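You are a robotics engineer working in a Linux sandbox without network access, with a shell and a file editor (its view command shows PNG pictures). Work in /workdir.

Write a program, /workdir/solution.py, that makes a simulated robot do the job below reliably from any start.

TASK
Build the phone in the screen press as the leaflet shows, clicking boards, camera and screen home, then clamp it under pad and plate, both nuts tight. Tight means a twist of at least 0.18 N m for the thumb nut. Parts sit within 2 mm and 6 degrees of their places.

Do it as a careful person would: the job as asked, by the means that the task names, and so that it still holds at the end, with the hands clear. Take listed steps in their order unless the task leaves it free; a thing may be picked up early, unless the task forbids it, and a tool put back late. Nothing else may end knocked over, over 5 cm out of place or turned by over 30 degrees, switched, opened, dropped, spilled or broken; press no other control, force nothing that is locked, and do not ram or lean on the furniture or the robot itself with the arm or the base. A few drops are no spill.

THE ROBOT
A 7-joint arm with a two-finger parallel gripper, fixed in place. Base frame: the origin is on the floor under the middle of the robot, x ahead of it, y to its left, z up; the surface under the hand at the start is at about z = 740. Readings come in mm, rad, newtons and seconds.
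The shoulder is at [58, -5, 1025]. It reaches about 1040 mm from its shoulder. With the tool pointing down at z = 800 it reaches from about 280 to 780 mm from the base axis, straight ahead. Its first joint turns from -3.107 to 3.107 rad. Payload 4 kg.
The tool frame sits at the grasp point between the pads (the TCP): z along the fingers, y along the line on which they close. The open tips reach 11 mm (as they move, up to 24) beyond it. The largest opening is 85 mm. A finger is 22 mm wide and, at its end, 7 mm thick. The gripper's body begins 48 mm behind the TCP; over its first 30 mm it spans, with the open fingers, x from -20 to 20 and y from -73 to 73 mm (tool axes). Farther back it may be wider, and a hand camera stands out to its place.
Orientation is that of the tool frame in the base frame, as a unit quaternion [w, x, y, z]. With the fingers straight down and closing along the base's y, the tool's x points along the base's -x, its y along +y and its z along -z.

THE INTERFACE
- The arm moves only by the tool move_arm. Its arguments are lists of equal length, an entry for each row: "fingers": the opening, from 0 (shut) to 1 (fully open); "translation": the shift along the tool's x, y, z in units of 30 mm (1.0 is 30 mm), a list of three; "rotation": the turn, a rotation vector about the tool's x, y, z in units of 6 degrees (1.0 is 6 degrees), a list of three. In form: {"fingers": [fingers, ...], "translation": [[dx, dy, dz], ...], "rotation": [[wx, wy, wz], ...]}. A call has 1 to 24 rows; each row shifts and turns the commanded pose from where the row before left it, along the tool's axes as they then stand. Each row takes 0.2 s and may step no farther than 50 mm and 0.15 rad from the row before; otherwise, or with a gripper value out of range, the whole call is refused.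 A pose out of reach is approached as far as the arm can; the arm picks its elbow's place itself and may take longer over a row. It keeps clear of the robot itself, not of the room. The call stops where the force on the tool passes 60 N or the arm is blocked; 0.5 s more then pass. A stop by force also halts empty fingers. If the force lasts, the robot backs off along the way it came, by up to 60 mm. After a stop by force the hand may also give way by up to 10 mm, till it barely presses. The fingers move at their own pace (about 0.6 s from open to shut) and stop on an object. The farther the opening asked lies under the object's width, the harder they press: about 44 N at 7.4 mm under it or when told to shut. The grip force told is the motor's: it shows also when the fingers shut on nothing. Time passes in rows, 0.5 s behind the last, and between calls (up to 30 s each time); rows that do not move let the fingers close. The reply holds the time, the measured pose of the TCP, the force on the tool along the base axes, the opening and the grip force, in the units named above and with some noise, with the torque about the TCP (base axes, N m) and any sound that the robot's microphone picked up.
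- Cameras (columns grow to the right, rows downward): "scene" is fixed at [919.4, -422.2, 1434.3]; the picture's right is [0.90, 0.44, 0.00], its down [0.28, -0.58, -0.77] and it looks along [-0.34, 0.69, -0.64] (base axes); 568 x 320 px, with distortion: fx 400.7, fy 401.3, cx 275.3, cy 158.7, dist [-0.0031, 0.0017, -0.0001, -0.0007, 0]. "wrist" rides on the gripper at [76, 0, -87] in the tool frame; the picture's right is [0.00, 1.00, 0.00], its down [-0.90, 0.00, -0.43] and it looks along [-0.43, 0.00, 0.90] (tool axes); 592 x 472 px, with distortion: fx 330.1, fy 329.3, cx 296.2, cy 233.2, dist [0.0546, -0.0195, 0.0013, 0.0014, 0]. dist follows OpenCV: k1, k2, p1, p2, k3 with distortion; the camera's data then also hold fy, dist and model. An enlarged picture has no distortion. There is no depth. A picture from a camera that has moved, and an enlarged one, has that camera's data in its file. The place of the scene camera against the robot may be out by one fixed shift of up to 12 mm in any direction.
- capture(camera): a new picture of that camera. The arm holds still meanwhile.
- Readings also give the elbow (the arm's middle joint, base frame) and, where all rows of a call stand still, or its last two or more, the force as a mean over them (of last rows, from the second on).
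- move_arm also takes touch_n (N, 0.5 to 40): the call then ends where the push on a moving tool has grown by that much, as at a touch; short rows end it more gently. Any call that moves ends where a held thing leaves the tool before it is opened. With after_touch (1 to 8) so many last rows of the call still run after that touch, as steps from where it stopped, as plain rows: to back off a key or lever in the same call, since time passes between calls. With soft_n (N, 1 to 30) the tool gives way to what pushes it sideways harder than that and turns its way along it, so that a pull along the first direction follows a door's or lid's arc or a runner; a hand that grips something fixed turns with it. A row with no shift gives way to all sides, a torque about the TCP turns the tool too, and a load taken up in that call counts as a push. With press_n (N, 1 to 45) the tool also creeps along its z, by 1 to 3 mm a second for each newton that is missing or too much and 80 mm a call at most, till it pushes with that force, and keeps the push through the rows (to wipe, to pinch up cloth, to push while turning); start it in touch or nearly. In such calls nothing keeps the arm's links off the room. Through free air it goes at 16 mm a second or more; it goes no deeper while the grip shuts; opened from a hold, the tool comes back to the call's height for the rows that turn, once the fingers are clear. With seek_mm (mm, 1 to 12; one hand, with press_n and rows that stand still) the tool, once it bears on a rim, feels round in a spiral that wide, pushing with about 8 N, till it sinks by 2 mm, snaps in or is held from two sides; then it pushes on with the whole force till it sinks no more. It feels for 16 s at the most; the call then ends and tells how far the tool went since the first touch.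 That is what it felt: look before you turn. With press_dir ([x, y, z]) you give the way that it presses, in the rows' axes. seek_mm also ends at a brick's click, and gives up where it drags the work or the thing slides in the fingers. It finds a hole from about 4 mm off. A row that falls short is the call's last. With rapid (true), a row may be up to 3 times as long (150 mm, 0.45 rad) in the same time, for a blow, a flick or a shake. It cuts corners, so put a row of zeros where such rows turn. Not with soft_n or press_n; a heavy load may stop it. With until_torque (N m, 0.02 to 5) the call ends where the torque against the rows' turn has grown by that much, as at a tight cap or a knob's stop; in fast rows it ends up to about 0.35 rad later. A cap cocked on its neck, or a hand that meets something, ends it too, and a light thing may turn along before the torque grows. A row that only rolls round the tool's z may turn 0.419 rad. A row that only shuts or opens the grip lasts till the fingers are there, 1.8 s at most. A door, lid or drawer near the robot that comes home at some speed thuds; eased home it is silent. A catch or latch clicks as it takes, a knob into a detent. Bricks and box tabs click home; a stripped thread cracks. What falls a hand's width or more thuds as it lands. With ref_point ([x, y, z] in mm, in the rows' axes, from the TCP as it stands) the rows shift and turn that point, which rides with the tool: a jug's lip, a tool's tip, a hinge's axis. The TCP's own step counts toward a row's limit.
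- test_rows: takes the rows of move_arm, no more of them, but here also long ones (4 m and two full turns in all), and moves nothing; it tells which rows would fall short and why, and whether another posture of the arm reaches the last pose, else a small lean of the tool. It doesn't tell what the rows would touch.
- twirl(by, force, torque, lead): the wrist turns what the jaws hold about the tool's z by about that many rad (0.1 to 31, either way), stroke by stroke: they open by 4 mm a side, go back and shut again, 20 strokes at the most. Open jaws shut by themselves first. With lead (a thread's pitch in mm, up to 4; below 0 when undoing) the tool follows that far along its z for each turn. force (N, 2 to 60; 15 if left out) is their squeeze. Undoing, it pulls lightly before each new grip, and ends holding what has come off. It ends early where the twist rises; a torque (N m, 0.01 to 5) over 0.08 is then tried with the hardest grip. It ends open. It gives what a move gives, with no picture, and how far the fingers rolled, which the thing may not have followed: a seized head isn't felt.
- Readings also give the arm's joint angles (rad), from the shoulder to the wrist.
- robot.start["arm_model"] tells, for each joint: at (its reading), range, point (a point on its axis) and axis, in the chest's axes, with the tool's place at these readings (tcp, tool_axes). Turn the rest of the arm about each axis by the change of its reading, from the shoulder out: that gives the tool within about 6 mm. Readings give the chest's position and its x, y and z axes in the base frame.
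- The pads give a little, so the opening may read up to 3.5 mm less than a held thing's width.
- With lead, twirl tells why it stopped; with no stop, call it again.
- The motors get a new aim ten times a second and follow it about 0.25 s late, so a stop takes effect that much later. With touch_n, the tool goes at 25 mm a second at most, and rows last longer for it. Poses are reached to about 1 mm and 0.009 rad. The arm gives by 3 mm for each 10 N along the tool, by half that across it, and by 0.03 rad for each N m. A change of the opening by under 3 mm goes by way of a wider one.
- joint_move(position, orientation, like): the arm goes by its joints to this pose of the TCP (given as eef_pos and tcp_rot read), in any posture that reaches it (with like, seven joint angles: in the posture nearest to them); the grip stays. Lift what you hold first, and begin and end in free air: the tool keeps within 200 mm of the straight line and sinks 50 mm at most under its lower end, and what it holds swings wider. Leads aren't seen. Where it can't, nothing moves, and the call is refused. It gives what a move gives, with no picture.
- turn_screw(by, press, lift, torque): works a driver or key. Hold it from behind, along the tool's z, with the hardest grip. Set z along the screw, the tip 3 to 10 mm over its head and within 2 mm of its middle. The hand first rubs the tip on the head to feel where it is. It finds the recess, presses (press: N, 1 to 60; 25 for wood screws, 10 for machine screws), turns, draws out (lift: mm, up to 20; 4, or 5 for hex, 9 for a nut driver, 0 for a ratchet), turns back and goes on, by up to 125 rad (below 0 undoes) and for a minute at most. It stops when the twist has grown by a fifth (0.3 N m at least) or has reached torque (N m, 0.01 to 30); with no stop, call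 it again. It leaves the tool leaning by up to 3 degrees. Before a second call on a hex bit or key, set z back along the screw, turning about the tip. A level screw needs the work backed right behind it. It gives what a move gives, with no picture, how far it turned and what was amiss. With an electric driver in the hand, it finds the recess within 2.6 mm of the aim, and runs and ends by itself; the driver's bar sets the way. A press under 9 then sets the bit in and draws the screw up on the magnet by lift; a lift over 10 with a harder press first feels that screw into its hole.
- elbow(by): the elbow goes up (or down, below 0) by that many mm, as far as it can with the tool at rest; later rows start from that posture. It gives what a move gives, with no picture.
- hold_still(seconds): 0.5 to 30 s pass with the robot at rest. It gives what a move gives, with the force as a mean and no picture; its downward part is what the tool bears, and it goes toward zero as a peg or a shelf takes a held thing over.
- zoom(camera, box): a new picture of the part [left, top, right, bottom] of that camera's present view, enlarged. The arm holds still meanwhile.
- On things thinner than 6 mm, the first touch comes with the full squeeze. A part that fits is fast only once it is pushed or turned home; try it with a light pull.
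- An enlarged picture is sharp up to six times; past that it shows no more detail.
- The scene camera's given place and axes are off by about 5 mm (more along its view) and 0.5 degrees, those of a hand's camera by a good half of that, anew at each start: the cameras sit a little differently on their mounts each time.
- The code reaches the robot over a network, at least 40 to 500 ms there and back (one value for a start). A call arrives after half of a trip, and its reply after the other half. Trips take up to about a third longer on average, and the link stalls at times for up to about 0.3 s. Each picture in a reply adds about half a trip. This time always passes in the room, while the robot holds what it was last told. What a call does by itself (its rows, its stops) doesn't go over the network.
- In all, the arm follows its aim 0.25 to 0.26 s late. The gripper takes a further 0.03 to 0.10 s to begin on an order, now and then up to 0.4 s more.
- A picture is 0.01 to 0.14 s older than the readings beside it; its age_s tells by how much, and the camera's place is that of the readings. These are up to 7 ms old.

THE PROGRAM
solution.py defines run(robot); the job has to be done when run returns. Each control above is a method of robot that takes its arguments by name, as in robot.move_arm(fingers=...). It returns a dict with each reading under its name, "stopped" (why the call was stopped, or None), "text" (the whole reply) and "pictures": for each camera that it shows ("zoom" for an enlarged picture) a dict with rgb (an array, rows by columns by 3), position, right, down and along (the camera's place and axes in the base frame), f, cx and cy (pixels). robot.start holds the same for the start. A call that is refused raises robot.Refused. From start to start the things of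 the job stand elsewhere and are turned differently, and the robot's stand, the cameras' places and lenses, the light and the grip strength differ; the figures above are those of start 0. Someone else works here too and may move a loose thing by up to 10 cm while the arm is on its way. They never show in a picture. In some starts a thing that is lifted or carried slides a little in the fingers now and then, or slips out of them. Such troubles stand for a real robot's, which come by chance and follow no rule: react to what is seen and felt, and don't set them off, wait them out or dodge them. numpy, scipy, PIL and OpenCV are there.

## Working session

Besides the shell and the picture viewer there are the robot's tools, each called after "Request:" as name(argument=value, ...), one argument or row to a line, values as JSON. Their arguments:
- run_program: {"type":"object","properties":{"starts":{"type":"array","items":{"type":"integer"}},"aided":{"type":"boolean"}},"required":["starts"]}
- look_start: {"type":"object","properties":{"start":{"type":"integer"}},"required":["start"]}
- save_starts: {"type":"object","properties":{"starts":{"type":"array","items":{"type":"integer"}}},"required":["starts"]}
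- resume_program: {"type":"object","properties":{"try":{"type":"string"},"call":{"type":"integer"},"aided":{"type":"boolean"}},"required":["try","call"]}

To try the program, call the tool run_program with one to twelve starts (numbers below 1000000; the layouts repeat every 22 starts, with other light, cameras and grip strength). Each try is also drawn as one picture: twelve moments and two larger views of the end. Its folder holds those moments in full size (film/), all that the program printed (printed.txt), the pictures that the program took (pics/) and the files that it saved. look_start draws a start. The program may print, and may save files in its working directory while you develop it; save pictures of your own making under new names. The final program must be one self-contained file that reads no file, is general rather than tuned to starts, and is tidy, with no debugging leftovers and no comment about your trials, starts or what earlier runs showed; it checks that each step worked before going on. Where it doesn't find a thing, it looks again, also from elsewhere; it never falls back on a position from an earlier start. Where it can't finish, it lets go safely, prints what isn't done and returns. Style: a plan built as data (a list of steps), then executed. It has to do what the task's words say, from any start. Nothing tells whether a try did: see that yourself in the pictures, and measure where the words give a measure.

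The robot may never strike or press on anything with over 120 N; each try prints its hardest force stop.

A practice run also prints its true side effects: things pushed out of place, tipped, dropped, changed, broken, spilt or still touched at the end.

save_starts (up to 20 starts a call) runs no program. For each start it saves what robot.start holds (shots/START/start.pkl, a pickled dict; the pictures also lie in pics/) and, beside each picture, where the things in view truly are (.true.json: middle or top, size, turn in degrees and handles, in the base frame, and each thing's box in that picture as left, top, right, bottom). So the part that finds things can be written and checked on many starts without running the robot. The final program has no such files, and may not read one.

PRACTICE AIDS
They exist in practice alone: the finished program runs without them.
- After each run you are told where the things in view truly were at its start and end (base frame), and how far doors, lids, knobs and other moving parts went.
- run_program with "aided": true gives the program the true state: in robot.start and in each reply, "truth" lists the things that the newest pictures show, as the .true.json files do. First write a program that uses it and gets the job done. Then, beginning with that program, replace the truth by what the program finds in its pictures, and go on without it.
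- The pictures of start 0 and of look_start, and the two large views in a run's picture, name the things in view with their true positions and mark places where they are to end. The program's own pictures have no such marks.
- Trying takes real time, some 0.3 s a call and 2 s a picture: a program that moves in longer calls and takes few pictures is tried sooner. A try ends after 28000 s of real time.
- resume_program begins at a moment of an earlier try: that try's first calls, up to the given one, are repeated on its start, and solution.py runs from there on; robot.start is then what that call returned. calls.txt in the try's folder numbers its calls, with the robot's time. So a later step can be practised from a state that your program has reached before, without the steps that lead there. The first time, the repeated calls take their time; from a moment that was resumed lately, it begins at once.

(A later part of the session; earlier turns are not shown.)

```bash
cd /workdir && cat src/30_models.py src/10_geometry.py
```

```text
# -------------------------------------------------------------------- models

BRIGHT, DARK = 1, -1


@dataclass
class Face:
    """A flat, convex patch of a thing, as seen from above."""
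    outline: np.ndarray
    z: float
    colour: str = None
    contrast: int = 0
    near_z: float = None
    edges: bool = True


def rectangle(xs, ys, z, colour=None, contrast=0, chamfer=0.0, **options):
    """near_z is the height of the edge that shows on the sides facing the camera (nan: none)."""
    (x0, x1), (y0, y1) = (span if isinstance(span, tuple) else (-span, span) for span in (xs, ys))
    c = chamfer
    outline = [(x0 + c, y0), (x1 - c, y0), (x1, y0 + c), (x1, y1 - c),
               (x1 - c, y1), (x0 + c, y1), (x0, y1 - c), (x0, y0 + c)]
    return Face(np.array(outline if c else outline[::2], float), z, colour, contrast, **options)


def disc(x, y, radius, z, colour=None, contrast=0, **options):
    count = int(np.clip(4 * round(radius), 4, 28))
    angles = 2 * np.pi * (np.arange(count) + 0.5) / count
    ring = radius / math.cos(math.pi / count) * np.c_[np.cos(angles), np.sin(angles)]
    return Face(ring + (x, y), z, colour, contrast, **options)


def depth_inside(outline, points):
    sides = np.roll(outline, -1, axis=0) - outline
    inward = unit(np.c_[-sides[:, 1], sides[:, 0]])
    return ((points[:, None, :2] - outline) * inward).sum(axis=2).min(axis=1)


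class Model:
    """The size of a thing, with sample points on its edges and colours."""

    def __init__(self, size, faces, symmetric=False, stands_on=None):
        self.size = np.array(size, float)
        self.faces = faces
        self.symmetric = symmetric
        self.radius = math.hypot(*size[:2]) / 2
        self.edges = self.sample_edges()
        self.colours = self.sample_colours(stands_on)

    def sample_edges(self):
        rows = []
        pitch = max(2.0, self.radius / 14)
        for face in self.faces:
            breadth = np.ptp(face.outline, axis=0).min()
            near_z = face.z if face.near_z is None else face.near_z
            for start, end in zip(face.outline, np.roll(face.outline, -1, axis=0)):
                length = np.linalg.norm(end - start)
                tangent = (end - start) / length
                slanted_corner = len(face.outline) == 8 and 0.1 < abs(tangent[0]) < 0.9 and breadth > 20
                if not face.edges or slanted_corner or length < 1.2 < np.ptp(face.outline, axis=0).max() / 4:
                    continue
                count = max(1, round(length / pitch))
                for u in (np.arange(count) + 0.5) / count:
                    rows.append((*(start + u * (end - start)), face.z, *tangent, 0, tangent[1], -tangent[0], 0,
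                                 length / count, face.contrast, breadth, near_z))
        rows = np.array(rows)
        return dict(point=rows[:, 0:3], tangent=rows[:, 3:6], normal=rows[:, 6:9], length=rows[:, 9],
                    contrast=rows[:, 10], breadth=rows[:, 11], near_z=rows[:, 12])

    def edges_seen_from(self, eye, window):
        """The edges that show from there and are coarse enough for a search window that wide."""
        edges = dict(self.edges)
        sight = unit(eye - edges["point"])
        facing = (sight * edges["normal"]).sum(axis=1) > 0.03
        edges["point"] = np.c_[edges["point"][:, :2], np.where(facing, edges["near_z"], edges["point"][:, 2])]
        use = (~np.isnan(edges["point"][:, 2]) & (sight[:, 2] > 0.25)
               & ((edges["breadth"] > 1.2 * window) | (edges["length"] > 2 * edges["breadth"])))
        return {key: value[use] for key, value in edges.items()}

    def sample_colours(self, stands_on):
        """Groups of (colour, whether it is wanted there, points); the last group lies just outside."""
        half = self.size[:2] / 2
        step = max(0.7, self.radius / 60)
        grid = corners(spaced(-half[0], half[0], step), spaced(-half[1], half[1], step), [0])
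        names = np.full(len(grid), "", object)
        inset = min(1.2, self.radius / 14)
        for face in self.faces:
            depth = depth_inside(face.outline, grid)
            names[depth > -inset] = ""
            names[depth > inset] = face.colour or ""
            grid[depth > inset, 2] = face.z
        dice = np.random.default_rng(0)
        groups = [(name, True, dice.permutation(grid[names == name])[:24]) for name in sorted(set(names) - {""})]
        around = half + 3 + self.radius / 30
        ring = corners(spaced(-around[0], around[0], around[0] / 3), spaced(-around[1], around[1], around[1] / 2.5),
                       [self.size[2] / 2])
        ring = ring[np.isclose(abs(ring[:, :2]), around).any(axis=1)]
        body = self.faces[0].colour
        if stands_on:
            return groups + [(stands_on, True, ring)]
        return groups + ([(body, False, ring)] if body else [])

    def top(self, pose):
        """The box that stands for the thing in a relief."""
        if tilt_of(pose) < 30:
            return pose @ shift(z=self.size[2]), self.size[:2] / 2
        frame = shift(*self.middle(pose)) @ turn(Z, heading_of(pose[:3, 2]))
        points = carry(inverse(frame) @ pose, self.hull())
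        return frame @ shift(z=points[:, 2].max()), abs(points[:, :2]).max(axis=0)

    def tops(self, pose):
        return [self.top(pose)]

    def middle(self, pose):
        return carry(pose, (0, 0, self.size[2] / 2))

    def hull(self, step=10.0):
        x, y, z = self.size
        return box_skin(((-x / 2, x / 2), (-y / 2, y / 2), (0, z)), step)


def top_box(frame, xs, ys, z):
    return frame @ shift(np.mean(xs), np.mean(ys), z), (np.ptp(xs) / 2, np.ptp(ys) / 2)


class Housing(Model):
    """A tray, parted into bays by ribs."""

    def tops(self, pose):
        if tilt_of(pose) > 30:
            return [self.top(pose)]
        return ([top_box(pose, (-64, 64), (-30, 30), FLOOR)] + [top_box(pose, *rib, RIB_TOP) for rib in RIBS]
                + [top_box(pose, *wall, RIM_TOP) for wall in WALLS])


def circle(radius, z, count):
    angles = np.linspace(0, 2 * np.pi, count, endpoint=False)
    return np.c_[radius * np.cos(angles), radius * np.sin(angles), np.full(count, z)]


class Nut(Model):
    """A knurled head on a collar; it may lie any way up."""

    DRUMS = ((13.2, 6.0, 16.0), (8.0, 0.0, 6.0))
    RIMS = ((13.0, 15.8, 36), (13.0, 6.2, 36), (7.9, 0.1, 24), (3.3, 16.0, 16), (3.3, 0.0, 16))

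    def __init__(self):
        super().__init__((26.4, 26.4, 16), [disc(0, 0, 13, 16, "gold")], symmetric=True)

    def drums(self):
        return [np.vstack([circle(radius, z, 20) for z in ends]) for radius, *ends in self.DRUMS]

    def hull(self, step=None):
        return np.vstack(self.drums())

    def edges_seen_from(self, eye, window):
        points = np.vstack([circle(*rim) for rim in self.RIMS])
        tangents = unit(np.cross(Z, points))
        for radius, low, high in self.DRUMS:
            for side in (1, -1):
                flank = side * radius * unit(np.cross(Z, eye))
                points = np.vstack([points, flank + np.outer(spaced(low + 1.5, high - 1.5, 2), Z)])
        tangents = np.vstack([tangents, np.tile(Z, (len(points) - len(tangents), 1))])
        sight = unit(eye - points)
        path = points[:, None] + np.arange(1.0, 30)[:, None] * sight[:, None]
        hidden = np.any([(np.hypot(path[..., 0], path[..., 1]) < radius - 0.3) & (path[..., 2] > low)
                         & (path[..., 2] < high) for radius, low, high in self.DRUMS], axis=(0, 2))
        normals = np.cross(tangents, sight)
        use = ~hidden & (np.linalg.norm(normals, axis=1) > 0.45)
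        return dict(point=points[use], tangent=tangents[use], normal=unit(normals[use]),
                    length=np.full(use.sum(), 1.5), contrast=np.zeros(use.sum()))


NONE = math.nan
BOARD_THICKNESS = 6.0
PRESS_TOP = 20.0
BRACKET_TOP = 24.0
STUD_X, STUD_TOP = 82.0, 54.0
FLOOR, RIB_TOP, RIM_TOP = 2.0, 4.3, 5.3
PART_HEIGHT = 5.0
LEAFLET = (420.0, 306.0)

BRACKETS = [(tuple(sorted((sx * xs[0], sx * xs[1]))), tuple(sorted((sy * ys[0], sy * ys[1]))))
            for sx in (1, -1) for sy in (1, -1) for xs, ys in (((43.8, 69.8), (30.1, 35.8)), ((64.1, 69.8), (9.8, 35.8)))]

WALLS = [((-64, 64), (-30, -28)), ((-64, 64), (28, 30)), ((-64, -60), (-30, 30)), ((60, 64), (-30, 30))]
RIBS = [((-39.6, -38.8), (-27, 27)), ((22.7, 23.5), (-27, 27)), ((41.8, 42.6), (13.5, 27)),
        ((-59, -40.5), (13.55, 14.35)), ((-59, -40.5), (-10.6, -9.8)), ((24.5, 59), (12.05, 12.85))]

# The blocks that the job board has for its parts: middle, half size and height.
BLOCKS = {
    "screen": ((-205, 2), (60, 26), 5),
    "plate": ((0, -90), (93, 22), 7),
    "main board": ((-160, -90), (15.5, 17.5), 7),
    "battery": ((-245, -90), (28, 25.5), 7),
    "charging board": ((140, -95), (7.7, 9), 7),
    "camera": ((190, -95), (6, 5), 7),
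    "card reader": ((240, -95), (6.4, 5), 7),
    "speaker": ((165, -40), (7.7, 6), 7),
    "motor": ((215, -40), (7.7, 4.2), 7),
}


MODELS = {
    "board": Model((620, 280, BOARD_THICKNESS), [
        rectangle(310, 140, BOARD_THICKNESS, "blue", chamfer=12, near_z=NONE),
    ], symmetric=True),
    "press": Model((196, 96, PRESS_TOP), [
        rectangle(97.7, 47.7, PRESS_TOP - 1.5, "black", DARK, near_z=NONE),
        *[rectangle(xs, ys, BRACKET_TOP - 0.4, "lime", BRIGHT) for xs, ys in BRACKETS],
    ], symmetric=True, stands_on="blue"),
    "housing": Housing((128, 60, RIM_TOP), [
        rectangle(64, 30, RIM_TOP, None, chamfer=6),
        rectangle(60, 28, FLOOR, "pale", edges=False),
        rectangle((-56.25, -43.25), (17.0, 25.2), FLOOR, "peach"),
        rectangle((-56.25, -43.25), (-5.45, 9.15), FLOOR, "lilac"),
        rectangle((-56.25, -43.25), (-24.95, -13.95), FLOOR, None, DARK),
        rectangle((45.9, 56.9), (15.7, 25.1), FLOOR, "pink"),
        rectangle((30.05, 53.75), (-21.2, 4.8), FLOOR, "mint"),
        *[rectangle(*rib, RIB_TOP, None, DARK, near_z=FLOOR) for rib in RIBS],
    ]),
    "main board": Model((35, 39, PART_HEIGHT), [
        rectangle(17.5, 19.5, 2.8, "green", near_z=NONE),
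        rectangle((-17, -12), (8, 18.5), 5, "pale", BRIGHT),
        rectangle((-7.0, -1.1), (8.9, 14.9), 3.8, "black", DARK, near_z=2.8),
        rectangle((3, 16.5), (5, 18.5), 5, "black", DARK, near_z=2.8),
        rectangle((-16.3, 2.7), (-18.2, -1.2), 5, "pale", BRIGHT),
        rectangle((6.1, 16.3), (-18.2, -7.2), 5, "pale", BRIGHT),
    ]),
    "card reader": Model((16.8, 13.8, PART_HEIGHT), [
        rectangle(8.3, 6.8, 4.9, "pale", BRIGHT),
        *[rectangle((x - 1, x + 1), 3.9, 5, "straw", DARK) for x in (-4.5, 0, 4.5)],
    ], symmetric=True),
    "camera": Model((16.2, 13.8, PART_HEIGHT), [
        rectangle(8.1, 6.9, 4.2, "red"),
        disc(0, 0, 5.6, 5, "black", DARK, near_z=4.2),
        disc(0, 0, 2.55, 5),
    ], symmetric=True),
    "charging board": Model((19.3, 22, PART_HEIGHT), [
        rectangle(9.65, 11, 2.8, "navy"),
        rectangle((-9.5, -1.8), 4.3, 4.6, "pale", BRIGHT, chamfer=1.2, near_z=NONE),
        rectangle((5.4, 8.7), 9.5, 5, "black", DARK, near_z=2.8),
    ]),
    "motor": Model((19.3, 12.3, PART_HEIGHT), [
        rectangle(9.6, 6.1, 4.9, "orange"),
        rectangle(4.9, 5.05, 5, "orange"),
    ], symmetric=True),
    "speaker": Model((19.3, 16.2, PART_HEIGHT), [
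        rectangle(9.65, 8.1, 4.9, "black", DARK, near_z=NONE),
        rectangle(6.8, 5.4, 5, None, edges=False),
        *[disc(2.06 * i, 2.38 * j, 0.65, 5, None, BRIGHT) for i in range(-3, 4) for j in range(-2, 3)],
    ], symmetric=True),
    "battery": Model((60, 55, PART_HEIGHT), [
        rectangle(30, 27.5, 5, "black", near_z=NONE),
        rectangle((-25, 16), (-20, 20), 5, None, edges=False),
        rectangle((21.3, 30), 27.5, 5, "yellow", BRIGHT),
        rectangle((24, 28.8), 8.25, 5, None, DARK),
    ]),
    "screen": Model((128, 60, 4.8), [
        rectangle(64, 30, 4.4, "black", DARK, chamfer=6, near_z=NONE),
        disc(51.5, 20.5, 2.7, 4.6, "navy", BRIGHT),
        rectangle((56.6, 58.8), 8, 4.6, None, BRIGHT),
        Face(np.array([(61, -10.5), (43.5, -28), (61, -28)]), 4.6, "red", BRIGHT),
    ]),
    "pad": Model((118, 52, 8), [rectangle(59, 26, 8, "yellow", near_z=NONE)], symmetric=True),
    "plate": Model((190, 48, 8), [
        rectangle(95, 24, 8, "pale"),
        disc(-STUD_X, 0, 4.1, 8, None, DARK), disc(STUD_X, 0, 4.1, 8, None, DARK),
    ], symmetric=True),
    "nut": Nut(),
}


def other_sides(name, colour, stands):
    """A part as it looks on its face and, if it can stand so, on its long and on its short edge."""
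    x, y, z = MODELS[name].size
    sizes = [(x, y, z), (x, z, y), (y, z, x)] if stands else [(x, y, z)]
    return [Model((a, b, c), [rectangle(a / 2, b / 2 - 0.2 * (c > z), c - 0.4 * (c == z), colour, near_z=near)
                              for near in (0, None)], symmetric=True) for a, b, c in sizes]


# The parts that are small enough to tumble when they fall.
OTHER_SIDES = {name: other_sides(name, colour, stands) for name, colour, stands in [
    ("main board", "green", False), ("charging board", "navy", False), ("card reader", "pale", True),
    ("camera", "red", True), ("motor", "orange", True), ("speaker", "slate", True)]}


"""Build a phone in the screen press and clamp it under pad and plate.

Lengths are in mm and poses are 4x4 matrices in the base frame. The press, the
job board and every part have their x along the phone, toward its camera end,
their y away from the robot and their origin in the middle of their underside.
"""
import copy
import itertools
import math
import re
from dataclasses import dataclass, replace

import cv2
import numpy as np
from scipy.optimize import least_squares
from scipy.spatial.transform import Rotation


class Trouble(Exception):
    """A step did not work out."""


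# ------------------------------------------------------------------ geometry

X, Y, Z = np.eye(3)
inverse = np.linalg.inv


def shift(x=0.0, y=0.0, z=0.0):
    pose = np.eye(4)
    pose[:3, 3] = x, y, z
    return pose


def spin(vector):
    pose = np.eye(4)
    pose[:3, :3] = cv2.Rodrigues(np.array(vector, float))[0]
    return pose


def turn(axis, degrees):
    return spin(np.asarray(axis, float) * math.radians(degrees))


def carry(pose, points):
    return np.asarray(points, float) @ pose[:3, :3].T + pose[:3, 3]


def place_of(pose):
    return pose[:3, 3].copy()


def rotation_vector(pose):
    return Rotation.from_matrix(pose[:3, :3]).as_rotvec()


def difference(start, end):
    """The shift and the turn, along the base's axes, that lead from one pose to the other."""
    return np.r_[place_of(end) - place_of(start), rotation_vector(end @ inverse(start))]


def nudged(pose, step):
    return shift(*(place_of(pose) + step[:3])) @ spin(step[3:]) @ shift(*-place_of(pose)) @ pose


def angle_between(first, second):
    return math.degrees(np.linalg.norm(rotation_vector(inverse(first) @ second)))


def tilt_of(pose):
    return math.degrees(math.acos(np.clip(pose[2, 2], -1, 1)))


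def swing_and_yaw(pose):
    """Split an orientation into a turn about the vertical and a later swing."""
    axis = np.cross(Z, pose[:3, 2])
    size = np.linalg.norm(axis)
    swing = axis / size * math.atan2(size, pose[2, 2]) if size > 1e-9 else np.zeros(3)
    return swing, heading_of((spin(-swing) @ pose)[:, 0])


def yaw_of(pose):
    return swing_and_yaw(pose)[1]


def heading_of(vector):
    return math.degrees(math.atan2(vector[1], vector[0]))


def level_pose(place, yaw):
    return shift(*place) @ turn(Z, yaw)


def wrap(degrees, period=360):
    return (degrees + period / 2) % period - period / 2


def unit(vectors):
    return vectors / np.maximum(np.linalg.norm(vectors, axis=-1, keepdims=True), 1e-9)


def flat(vector):
    return vector * np.array([1.0, 1.0, 0.0])


def spaced(low, high, step):
    return np.linspace(low, high, max(2, math.ceil((high - low) / step) + 1))


def corners(xs, ys, zs):
    return np.array(list(itertools.product(xs, ys, zs)), float)


FLIP = turn(Y, 180)


def pointing_down(yaw):
    return turn(Z, yaw) @ FLIP


class Relief:
    """The heights of everything on the bench, as the top faces of boxes."""

    def __init__(self, floor, boxes):
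        """Each box is the pose of its top face's middle with half its length and width."""
        self.floor = floor
        self.poses = np.array([pose for pose, _ in boxes]).reshape(-1, 4, 4)
        self.halves = np.array([half for _, half in boxes], float).reshape(-1, 2)

    def heights(self, points, margin=0.0):
        if not len(self.poses):
            return np.full(len(points), self.floor)
        origin, axes = self.poses[:, :3, 3], self.poses[:, :3, :3]
        dx = points[:, 0, None] - origin[:, 0]
        dy = points[:, 1, None] - origin[:, 1]
        dz = -(dx * axes[:, 0, 2] + dy * axes[:, 1, 2]) / axes[:, 2, 2]
        inside, margin = True, np.reshape(margin, (-1, 1))
        for k in range(2):
            along = dx * axes[:, 0, k] + dy * axes[:, 1, k] + dz * axes[:, 2, k]
            inside = inside & (abs(along) < self.halves[:, k] + margin / axes[:, 2, 2] ** k)
        slope = np.hypot(axes[:, 0, 2], axes[:, 1, 2]) / axes[:, 2, 2]
        return np.where(inside, origin[:, 2] + dz + margin * slope, self.floor).max(axis=1, initial=self.floor)

    def clearance(self, points, margin=0.0):
        return float((points[:, 2] - self.heights(points, margin)).min())
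```

```bash
cd /workdir && cat src/20_arm.py; cat dev_tail.py x_stress.py x_stress2.py build.sh sum.sh show.sh benchlib.py | cut -c1-220
```

```text
# ----------------------------------------------------------------------- arm

FULL_GAP = 85.0
PAD_HALF_WIDTH = 11.0
PAD_THICKNESS = 7.0
ARM_STIFFNESS = 1.6
SPLAY = 0.25
THREAD_PITCH = 1.0


def tip_depth(gap):
    """How far the fingertips reach beyond the TCP; they swing on an arc."""
    return math.sqrt(55.0 ** 2 - (gap / 2 - 6.5) ** 2) - 30.85


def finger_boxes(gap):
    """Pads, their backs and their links, as x, y and z ranges in the tool frame."""
    tip, inner = tip_depth(gap), gap / 2
    one_side = [
        (PAD_HALF_WIDTH, (inner, inner + PAD_THICKNESS), (tip - 38, tip)),
        (8, (inner + PAD_THICKNESS, inner + 14), (tip - 38, tip - 9)),
        (18, (inner, inner + 20), (tip - 60, tip - 38)),
        (12, (inner + 20, min(inner + 55, 75)), (-75, tip - 46)),
    ]
    return [((-half, half), sorted((side * near, side * far)), heights)
            for half, (near, far), heights in one_side for side in (1, -1)]


def finger_tips(gap):
    return np.vstack([corners(spaced(*xs, 4), spaced(*ys, 4), (zs[1], zs[1] - 6)) for xs, ys, zs in finger_boxes(gap)[:2]])


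PALM = ((-20, 20), (-73, 73), (-78, -48))
BODY_BOXES = [
    PALM,
    ((-40, 40), (-40, 40), (-340, -70)),
    ((55, 100), (-18, 18), (-120, -76)),
    ((35, 78), (-50, 50), (-165, -125)),
    ((-60, -35), (-20, 20), (-110, -55)),
]


def box_skin(box, step):
    grid = corners(*(spaced(low, high, step) for low, high in box))
    on_face = [np.isclose(grid[:, k], end) for k in range(3) for end in box[k]]
    return grid[np.any(on_face, axis=0)]


BODY_POINTS = np.vstack([box_skin(box, 24) for box in BODY_BOXES])


def hand_points(gap):
    """Points all over the hand, each with the sideways margin that it needs."""
    boxes = finger_boxes(gap)
    groups = [(finger_tips(gap), 0.0),
              (np.vstack([box_skin(box, 8) for box in boxes[:4]]), 0.0),
              (np.vstack([box_skin(box, 13) for box in boxes[4:]]), 5.0),
              (BODY_POINTS, 11.0)]
    return (np.vstack([points for points, _ in groups]),
            np.concatenate([np.full(len(points), margin) for points, margin in groups]))


class Arm:
    """Moves the tool and keeps track of its commanded and measured pose."""

    def __init__(self, robot):
        self.robot = robot
        model = robot.start["arm_model"]
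        joints = np.array(model["point"]) + robot.start["chest position"]
        tcp = np.array(model["tcp"]) + robot.start["chest position"]
        self.shoulder = np.r_[joints[0, :2], joints[1, 2]]
        self.links = np.linalg.norm(np.diff([joints[1], joints[3], joints[5], tcp], axis=0), axis=1)
        self.opening = FULL_GAP
        self.dice = np.random.default_rng(0)
        self.snaps = self.pops = 0
        self.read(robot.start)
        self.aim = self.pose

    def read(self, reply):
        w, x, y, z = reply["tcp_rot"]
        self.pose = shift(*reply["eef_pos"])
        self.pose[:3, :3] = Rotation.from_quat([x, y, z, w]).as_matrix()
        self.gap = reply["finger_gap"]
        self.grip = reply["finger_force"]
        self.joints = np.array(reply["joint angles"])
        self.force = np.array(reply.get("mean force", reply["contact_force"]))
        self.listen(reply)
        return reply

    def listen(self, reply):
        """Count the clips that are heard to take and to let go."""
        heard = " ".join(re.findall(r"heard: (.*)", reply["text"]))
        self.snaps += heard.count("snap")
        self.pops += heard.count("pop")

    def posture(self, pose, near=None):
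        """Joint angles with the elbow up, or None if the pose is out of reach."""
        upper, fore, hand = self.links
        wrist = place_of(pose) - hand * pose[:3, 2] - self.shoulder
        span = np.linalg.norm(wrist)
        if not 290 < span < upper + fore - 4:
            return None
        heading = math.atan2(wrist[1], wrist[0])
        lean = math.acos(wrist[2] / span) - math.acos((upper ** 2 + span ** 2 - fore ** 2) / (2 * upper * span))
        bend = math.pi - math.acos((upper ** 2 + fore ** 2 - span ** 2) / (2 * upper * fore))
        rest = (spin(Z * heading) @ spin(Y * (lean + bend))).T @ pose @ turn(Z, 180)
        angles = np.array([-math.atan2(rest[1, 2], rest[0, 2]), math.acos(np.clip(rest[2, 2], -1, 1)),
                           -math.atan2(rest[2, 1], -rest[2, 0])])
        choices = np.array([angles, angles * (1, -1, 1) + (math.pi, 0, math.pi)])
        middle = np.zeros(3) if near is None else near[4:]
        choices = middle + wrap(choices - middle, 2 * math.pi)
        cost = abs(choices - middle) @ ((1, 0, 0) if near is None else (1, 1, 1))
        return np.r_[-heading, lean, 0, bend, choices[cost.argmin()]]

    @staticmethod
    def within_limits(joints, spare=0.0):
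        """The wrist also has to stay bent downward, or it would wind itself up."""
        return (joints is not None and joints[5] * math.cos(joints[4]) > 0.2
                and bool(np.all(abs(joints[4:]) < np.array([2.9, 2.0, 2.95]) - spare)))

    def reaches(self, pose, lift=45.0):
        postures = [self.posture(shift(z=height) @ pose) for height in (0, lift)]
        return all(self.within_limits(joints, (0, 0.02, 0.15)) for joints in postures)

    def course(self, start, goal, bow):
        """Poses along a line that bows toward the robot, turning the way round that the wrist allows."""
        swing0, yaw0 = swing_and_yaw(start @ FLIP)
        swing1, yaw1 = swing_and_yaw(goal @ FLIP)
        short = wrap(yaw1 - yaw0)
        inward = -unit(flat(place_of(start) + place_of(goal)))
        options = []
        for twist in (short, short - math.copysign(360, short)):
            angle = math.hypot(math.radians(twist), np.linalg.norm(swing1 - swing0))
            distance = np.linalg.norm(place_of(goal) - place_of(start)) + 4 * bow
            count = max(1, math.ceil(max(distance / 12, angle / 0.065)))
            poses = [shift(*(place_of(start) * (1 - u) + place_of(goal) * u + 4 * u * (1 - u) * bow * inward))
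                     @ spin(swing0 * (1 - u) + swing1 * u) @ pointing_down(yaw0 + twist * u)
                     for u in np.linspace(0, 1, count + 1)]
            joints, strain = self.joints, 0.0
            for pose in poses:
                found = self.posture(pose, joints)
                joints = joints if found is None else found
                strain += max(0.0, abs(joints[6]) - 2.95)
            options.append((strain + 1e-3 * abs(twist), poses))
        return min(options, key=lambda option: option[0])[1]

    def follow(self, poses, rest=0, **options):
        """Send one row per pose, then `rest` rows that stand still."""
        poses = list(poses) + [poses[-1]] * rest
        for first in range(0, len(poses), 24):
            batch = [self.aim] + poses[first:first + 24]
            steps = [inverse(a) @ b for a, b in zip(batch, batch[1:])]
            reply = self.read(self.robot.move_arm(
                fingers=[self.opening / FULL_GAP] * len(steps),
                translation=[(place_of(step) / 30).tolist() for step in steps],
                rotation=[(np.degrees(rotation_vector(step)) / 6).tolist() for step in steps],
                **options))
            self.aim = batch[-1]
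            if reply["stopped"] or "out of reach" in reply["text"] or "press_n" in options:
                self.resume_from(batch[0], batch[-1], reply)
                break
        return reply

    def resume_from(self, start, goal, reply):
        """Where the commanded pose lies after a call that was cut short."""
        if "on the row's line" in (reply["stopped"] or "") and angle_between(start, goal) < 0.5:
            line = unit(place_of(goal) - place_of(start))
            self.aim = shift(*(line * (line @ (place_of(self.pose) - place_of(start))))) @ start
        else:
            self.aim = self.pose

    def line(self, goal, step=20.0, rest=0, **options):
        """A short straight move."""
        change = inverse(self.aim) @ goal
        count = max(1, math.ceil(max(np.linalg.norm(place_of(change)) / step, angle_between(self.aim, goal) / 6)))
        poses = [self.aim @ shift(*(place_of(change) * u)) @ spin(rotation_vector(change) * u)
                 for u in np.arange(1, count + 1) / count]
        return self.follow(poses, rest, **options)

    def rise(self, height, **options):
        return self.line(shift(z=height) @ self.aim, **options)

    def travel(self, goal, relief, load=None, headroom=10.0):
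        """Go up, across and down, with hand and load clear of everything."""
        points, margins = hand_points(self.gap)
        margins = margins + 6
        if load is not None:
            points, margins = np.vstack([points, load]), np.r_[margins, np.full(len(load), 8.0)]
        ways = []
        for bow in (0, 70, 160):
            course = self.course(self.aim, goal, bow)
            lacks = np.array([headroom - relief.clearance(carry(pose, points), margins) for pose in course])
            heights = np.array([pose[2, 3] for pose in course])
            cruise = (heights + lacks).max() if lacks.max() > 0 else 0.0
            across = [shift(z=max(0.0, cruise - height)) @ pose for pose, height in zip(course, heights)]
            faults = np.mean([not self.within_limits(self.posture(pose), (0, 0, -9)) for pose in across[1:]])
            ways.append((faults, course, across))
            if not faults:
                break
        _, course, across = min(ways, key=lambda way: way[0])
        pace = 3 if angle_between(across[0], across[1]) < 2.6 else 2
        reply = self.follow(self.climb(course[0], across[0]) + across[:0:-pace][::-1]
                            + self.climb(across[-1], course[-1]), rest=2)
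        if reply["stopped"] or np.linalg.norm(place_of(self.pose) - place_of(goal)) > 8:
            raise Trouble("the arm was stopped on its way: " + (reply["stopped"] or "out of reach"))
        self.aim = nudged(self.aim, 0.3 * difference(self.aim, self.pose))

    @staticmethod
    def climb(start, goal):
        rise = goal[2, 3] - start[2, 3]
        if abs(rise) < 0.1:
            return []
        count = math.ceil(abs(rise) / 20)
        return [start] + [shift(z=rise * (k + 1) / count) @ start for k in range(count)] + [goal]

    def settle(self, goal, across=0.3, upright=0.45, tries=30):
        """Creep onto a pose. The joints move in small steps, so the aim is varied till one fits."""
        outward = unit(flat(place_of(goal) - self.shoulder))
        axes = np.array([np.cross(Z, outward), outward, Z])
        tip = Z * tip_depth(self.gap)
        offset, roll = np.zeros(3), np.zeros(3)
        for attempt in range(tries):
            self.line(nudged(goal, np.r_[offset @ axes, roll[[1, 0, 2]] * (1, 1, 0) @ axes]))
            miss = axes @ (carry(self.pose, tip) - carry(goal, tip))
            off = abs(miss) > np.array([across, across, upright]) * (1 + attempt / tries)
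            if not off.any():
                break
            off[1:] = off[1:].any()
            lag = axes @ (place_of(self.pose) - place_of(self.aim))
            self.aim = shift(*(off * lag * np.where(abs(lag) > 1.2, 0.7, 1 / min(attempt + 3, 6)) @ axes)) @ self.aim
            offset[off] = self.dice.uniform(-0.2, 0.2, off.sum())
            roll[off] = self.dice.uniform(-0.004, 0.004, off.sum())

    def set_gap(self, opening):
        self.opening = float(np.clip(opening, 0, FULL_GAP))
        return self.follow([self.aim], rest=2)

    def open_clear(self, relief):
        """Rise until the fingers can open wide, and open them."""
        hands = [hand_points(gap) for gap in np.linspace(self.gap, FULL_GAP, 6)]
        lack = 6 - min(relief.clearance(carry(self.aim, points), margins + 4) for points, margins in hands)
        if lack > 0:
            self.rise(min(lack, 60))
        self.set_gap(FULL_GAP)

    def rest_force(self):
        self.follow([self.aim], rest=2)
        return self.force

    def tip(self):
        return carry(self.pose, Z * tip_depth(self.gap))

    def touch_down(self, depth, force=3.5):
        """Go down until something is felt; tells whether it was."""
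        return bool(self.rise(-depth, step=40, touch_n=force)["stopped"])

    def bear(self, force, rest_force):
        """Push down with that force, easing off sideways so that the work is not dragged."""
        inward = unit(flat(self.shoulder - place_of(self.pose)))
        for _ in range(10):
            push = self.force - rest_force
            if push[2] > 0.9 * force:
                break
            down = min(max((force - push[2]) / ARM_STIFFNESS, 0.8), 5.0)
            aside = np.clip(flat(push) / (3 * ARM_STIFFNESS), -1, 1) + inward * down * SPLAY
            self.line(shift(*(aside - Z * down)) @ self.aim, rest=2)

    def back_off(self, height):
        """Come away upward from a push, by the way in which the arm springs back."""
        self.line(shift(z=0.5) @ shift(*(place_of(self.pose) - place_of(self.aim))) @ self.aim)
        self.rise(height)

    def twirl(self, angle):
        """Run a nut down by that angle; tells whether it ran freely all the way."""
        while angle > 0.3:
            reply = self.read(self.robot.twirl(by=min(angle, 31), force=20, lead=THREAD_PITCH, torque=0.08))
            note('   twirl', angle, brief(reply))
            self.aim, self.opening = self.pose, min(self.gap, FULL_GAP)
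            if "stopped" in reply["text"] or reply["fingers rolled"] < 0.2:
                return False
            angle -= reply["fingers rolled"]
        return True

    def wring(self, limit):
        """Turn what is gripped by 60 degrees or to that twist; gives the greatest twist and how far the jaws were forced."""
        twists, gaps = [0.0], [self.gap]
        while len(twists) <= 8 and twists[-1] < limit:
            reply = self.follow([self.aim @ turn(Z, 7.5) @ shift(z=THREAD_PITCH * 7.5 / 360)], rest=2)
            twists.append(reply["wrist_torque"][2])
            gaps.append(self.gap)
        note('   wring', np.array(twists[1:]), np.array(gaps).round(1), self.snaps, self.pops)
        return max(twists), max(gaps - np.minimum.accumulate(gaps))




# ---- dev
import traceback
NAMES={'phone housing':'housing','card reader':'card reader','loudspeaker':'speaker','vibration motor':'motor','phone battery':'battery','foam pad':'pad','pressure plate':'plate','main board':'main board','charging board
np.set_printoptions(precision=2,suppress=True,linewidth=170)
DEV=dict(truth=[],time=0,calls=0,pics=0)
def note(*a): print(*[round(float(x),2) if isinstance(x,(float,np.floating)) else x for x in a])
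def desc(pose): return f"{place_of(pose)} yaw {yaw_of(pose):.1f} tilt {tilt_of(pose):.1f}"
def brief(r):
    keys=('time','eef_pos','tcp_rot','contact_force','wrist_torque','finger_gap','finger_force','joint angles','elbow','chest','mean force','truth','joints allow')
    return ' | '.join(l for l in r['text'].split('\n') if l and not l.startswith(keys))[:300]
def clock(): return f"t={DEV['time']:.0f} calls={DEV['calls']} pics={DEV['pics']}"
def against_truth(thing,pose):
    T=[t for t in DEV['truth'] if NAMES.get(t['name'])==thing.name.rstrip(' 12')]
    if not T: return f'at {thing.model.middle(pose).round(1)} tilt {tilt_of(pose):.0f}'
    m=thing.model.middle(pose); t=min(T,key=lambda t:np.linalg.norm(m-t['centre']))
    return f"err {(m-t['centre']).round(1)} yaw {0 if 'nut' in thing.name else wrap(yaw_of(pose)-t['yaw'],180 if thing.model.symmetric else 360):.0f} tilt {tilt_of(pose):.0f}/{t['tilt']}"
class Spy:
    def __init__(s,r): s.r=r; s.start=r.start; s.Refused=r.Refused
    def __getattr__(s,n):
        def call(**k):
            o=getattr(s.r,n)(**k); DEV['calls']+=1; DEV['time']=o.get('time',DEV['time'])
            DEV['now']=o.get('truth',[])
            if n in('zoom','capture'): DEV['truth']=o.get('truth',[]); DEV['pics']+=1
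            b=brief(o)
            if n=='move_arm' and ('heard' in b or o['stopped'] and 'touch_n' not in k or 'left' in b or 'reach' in b): print('    !',DEV['calls'],b)
            return o
        return call
_run=run
def run(robot):
    _run(Spy(robot)); print(clock())

# ---- experiment: roll parts over, let go of them on the way, record how they look
import pickle
_follow=Arm.follow
def follow(self,poses,rest=0,**o):
    if DEV.get('drop') is not None and len(poses)>5:
        u=DEV.pop('drop'); k=max(int(u*len(poses)),2); first=max(k-4,0)
        if first: _follow(self,poses[:first])
        DEV['drop_row']=(k-first-1)
        r=_follow(self,poses[first:k+2],rest=1)
        self.opening=min(self.opening+16,85); print('    ! let go in row',k,'of',len(poses),'z',round(poses[k][2,3]-746))
        return dict(r,stopped='dropped on purpose')
    return _follow(self,poses,rest,**o)
Arm.follow=follow
class Dropper:
    def __init__(s,r): s.r=r; s.start=r.start; s.Refused=r.Refused
    def __getattr__(s,n):
        def call(**k):
            if n=='move_arm' and DEV.get('drop_row') is not None:
                j=DEV.pop('drop_row'); k['fingers']=[f if i<j else min(f+16/85,1) for i,f in enumerate(k['fingers'])]
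            return getattr(s.r,n)(**k)
        return call

_bring=Hands.bring
def bring(self,target,height):
    far=np.linalg.norm(flat(place_of(target)-self.held.middle))>60
    DEV['drop']=DEV['dice'].uniform(0.3,0.97) if far and DEV['left'] and DEV['dice'].random()<0.3 else None
    DEV['left']-=DEV['drop'] is not None
    try: _bring(self,target,height)
    finally: DEV['drop']=None
Hands.bring=bring
def run(robot):
    DEV['dice']=np.random.default_rng(int(robot.start['pictures']['wrist']['rgb'].sum())); DEV['left']=5
    _run(Dropper(Spy(robot))); print(clock())

# ---- experiment: roll parts over, let go of them on the way, record how they look
import pickle
_follow=Arm.follow
def follow(self,poses,rest=0,**o):
    if DEV.get('drop') is not None and len(poses)>5:
        u=DEV.pop('drop'); k=max(int(u*len(poses)),2); first=max(k-4,0)
        if first: _follow(self,poses[:first])
        DEV['drop_row']=(k-first-1)
        r=_follow(self,poses[first:k+2],rest=1)
        self.opening=min(self.opening+16,85); print('    ! let go in row',k,'of',len(poses),'z',round(poses[k][2,3]-746))
        return dict(r,stopped='dropped on purpose')
    return _follow(self,poses,rest,**o)
Arm.follow=follow
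class Dropper:
    def __init__(s,r): s.r=r; s.start=r.start; s.Refused=r.Refused
    def __getattr__(s,n):
        def call(**k):
            if n=='move_arm' and DEV.get('drop_row') is not None:
                j=DEV.pop('drop_row'); k['fingers']=[f if i<j else min(f+16/85,1) for i,f in enumerate(k['fingers'])]
            return getattr(s.r,n)(**k)
        return call

_bring=Hands.bring
def bring(self,target,height):
    far=np.linalg.norm(flat(place_of(target)-self.held.middle))>60
    DEV['drop']=DEV['dice'].uniform(0.3,0.97) if far and DEV['left'] and DEV['dice'].random()<0.3 else None
    DEV['left']-=DEV['drop'] is not None
    try: _bring(self,target,height)
    finally: DEV['drop']=None
Hands.bring=bring
def run(robot):
    DEV['dice']=np.random.default_rng(int(robot.start['pictures']['wrist']['rgb'].sum())); DEV['left']=5
    _run(Dropper(Spy(robot))); print(clock())

_check=Job.check_assembly
def check(self,latest):
    if latest.thing==DEV['victim_after'] and not DEV.get('provoked'):
        DEV['provoked']=True; arm,h=self.arm,self.hands; th=self.things[DEV['victim']]; p0=arm.pops
        sx,sy=th.model.size[:2]/2
        try:
            for spot in ((0,-sy-4),(0,sy+4),(sx+4,0)):
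                if arm.pops==p0:
                    z=h.push(th.pose@shift(*spot,5),18); print('    ! edge push',spot,round(z,2),arm.snaps,arm.pops)
            if arm.pops==p0:
                g=[g for g in flat_grips(th.model,(1.6,)) if g.hold[1,1]**2>0.5 and arm.reaches(g.tool(th.pose))][0]
                tool=g.tool(th.pose); arm.set_gap(g.width+4); arm.travel(shift(z=10)@tool,self.bench.relief(),headroom=3); arm.line(tool,touch_n=4); arm.set_gap(0)
                for k in range(8):
                    if arm.pops==p0: arm.rise(1.5,rest=2); print('    ! lift',k,arm.force,arm.gap,arm.snaps,arm.pops)
                arm.set_gap(g.width+4); arm.back_off(12)
        except Trouble as e: print('    ! provoke',e)
    _check(self,latest)
Job.check_assembly=check
def run(robot):
    d=DEV['dice']=np.random.default_rng(int(robot.start['pictures']['wrist']['rgb'].sum())); DEV['left']=3
    DEV['victim_after'],DEV['victim']=[('charging board',)*2,('speaker','charging board'),('main board',)*2,(0,0)][d.integers(4)]
    print('    ! victim',DEV['victim_after'],DEV['victim'])
    _run(Dropper(Spy(robot))); print(clock())
#!/bin/bash
# dev: with notes; final: notes stripped
cd /workdir
if [ "$1" = final ]; then cat src/*.py | grep -v -E '^\s*note\(' > solution.py; else cat src/*.py dev_tail.py $1 > solution.py; fi
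python -c "import solution" && wc -l solution.py
#!/bin/bash
# sum.sh run : troubles and odd values only
for d in runs/$1_start*; do echo "## $d $(tail -2 $d/printed.txt | tr '\n' ' ' | cut -c1-150)"
python - $d/printed.txt <<'PY'
import sys,re
step='';prev=None
for l in open(sys.argv[1]):
    l=l.rstrip(); n=[float(x) for x in re.findall(r'-?\d+\.?\d*',re.sub(r'nut [12]','nut',l))]
    show=False
    if l.startswith('=='): step=l[3:].split(' t=')[0]; continue
    if re.match(r'(seat|run down|tighten|get bear|letting|looking|withdraw|Traceback|\w*Error)',l): show=True
    elif l.startswith('    !') and not re.search('snap|left the tool',l): show=True
    elif l.startswith('  look'):
        show=n[0]<0.42 or ('err' in l and max(map(abs,n[1:4]))>2.6)
    elif l.startswith(('  comb','  drag','   ring','   rub')): show=not l.startswith(('   rub','   ring')) or l[:7]!=prev
    elif l.startswith('   gauge'): show=n[0]<0.4 or max(abs(n[1]),abs(n[2]))>1.6
    elif l.startswith('   check'): show=n[0]<0.35 or max(abs(n[1]),abs(n[2]))>0.9
    elif l.startswith('  pick'): show=n[0]<0.35
    elif l.startswith('  review'): show=n[0]<0.4 or max(abs(n[1]),abs(n[2]))>1.5
    if show: print(f" {step[-14:]:>14s}|",l.strip().replace('stopped in row','row').replace('; the commanded pose is now the measured one','').replace('the arm was stopped on its way: ','')[:125])
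    prev=l[:7]
PY
done
#!/bin/bash
# show.sh run start from to
sed -n "${3:-1},${4:-9999}p" runs/$1_start$2/printed.txt | sed "s/\['fingers rolled'\]//; s/stopped in row 1: the force on the tool changed.*//; s/stopped: the twist at the wrist rose to the torque asked for/TORQUE/; s/s
from offlib import *
import re
class R0: start=pickle.load(open('shots/0/start.pkl','rb'))
def bench_from(text,leaflet=None):
    b=Bench(THINGS); k=0
    for n,x,y,z,t in re.findall(r'([a-z ]+?) middle \[([-\d.]+), ([-\d.]+), ([-\d.]+)\], turned ([-\d.]+)',text):
        n=NAMES.get(n.strip()); p=np.array([float(x),float(y),float(z)])
        if n is None: continue
        if n=='board': b.board=level_pose((p[0],p[1],740),float(t)); continue
        if n=='nut': k+=1; n=f'nut {k}'
        th=b.things[n]; th.pose=level_pose(p,float(t)); th.pose[2,3]=746 if n=='press' else round(p[2]-th.model.size[2]/2-0.4); th.grounded=True
    b.leaflet=(b.board@shift(30,277,135)@turn(X,60),(200,161))
    return b
T93="phone housing middle [577.0, 414.0, 769.0], turned -45.0 degrees; card reader middle [614.0, 405.0, 771.0], turned -45.0 degrees; loudspeaker middle [637.0, 241.0, 756.0], turned -45.0 degrees; vibration motor middl
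T94="phone housing middle [611.0, 378.0, 769.0], turned -45.0 degrees; card reader middle [686.0, 113.0, 756.0], turned -45.0 degrees; loudspeaker middle [672.0, 205.0, 756.0], turned -45.0 degrees; vibration motor middl
T91="phone housing middle [576.0, 272.0, 769.0], turned -45.0 degrees; card reader middle [613.0, 264.0, 771.0], turned -45.0 degrees; loudspeaker middle [636.0, 99.0, 756.0], turned -45.0 degrees; vibration motor middle
```

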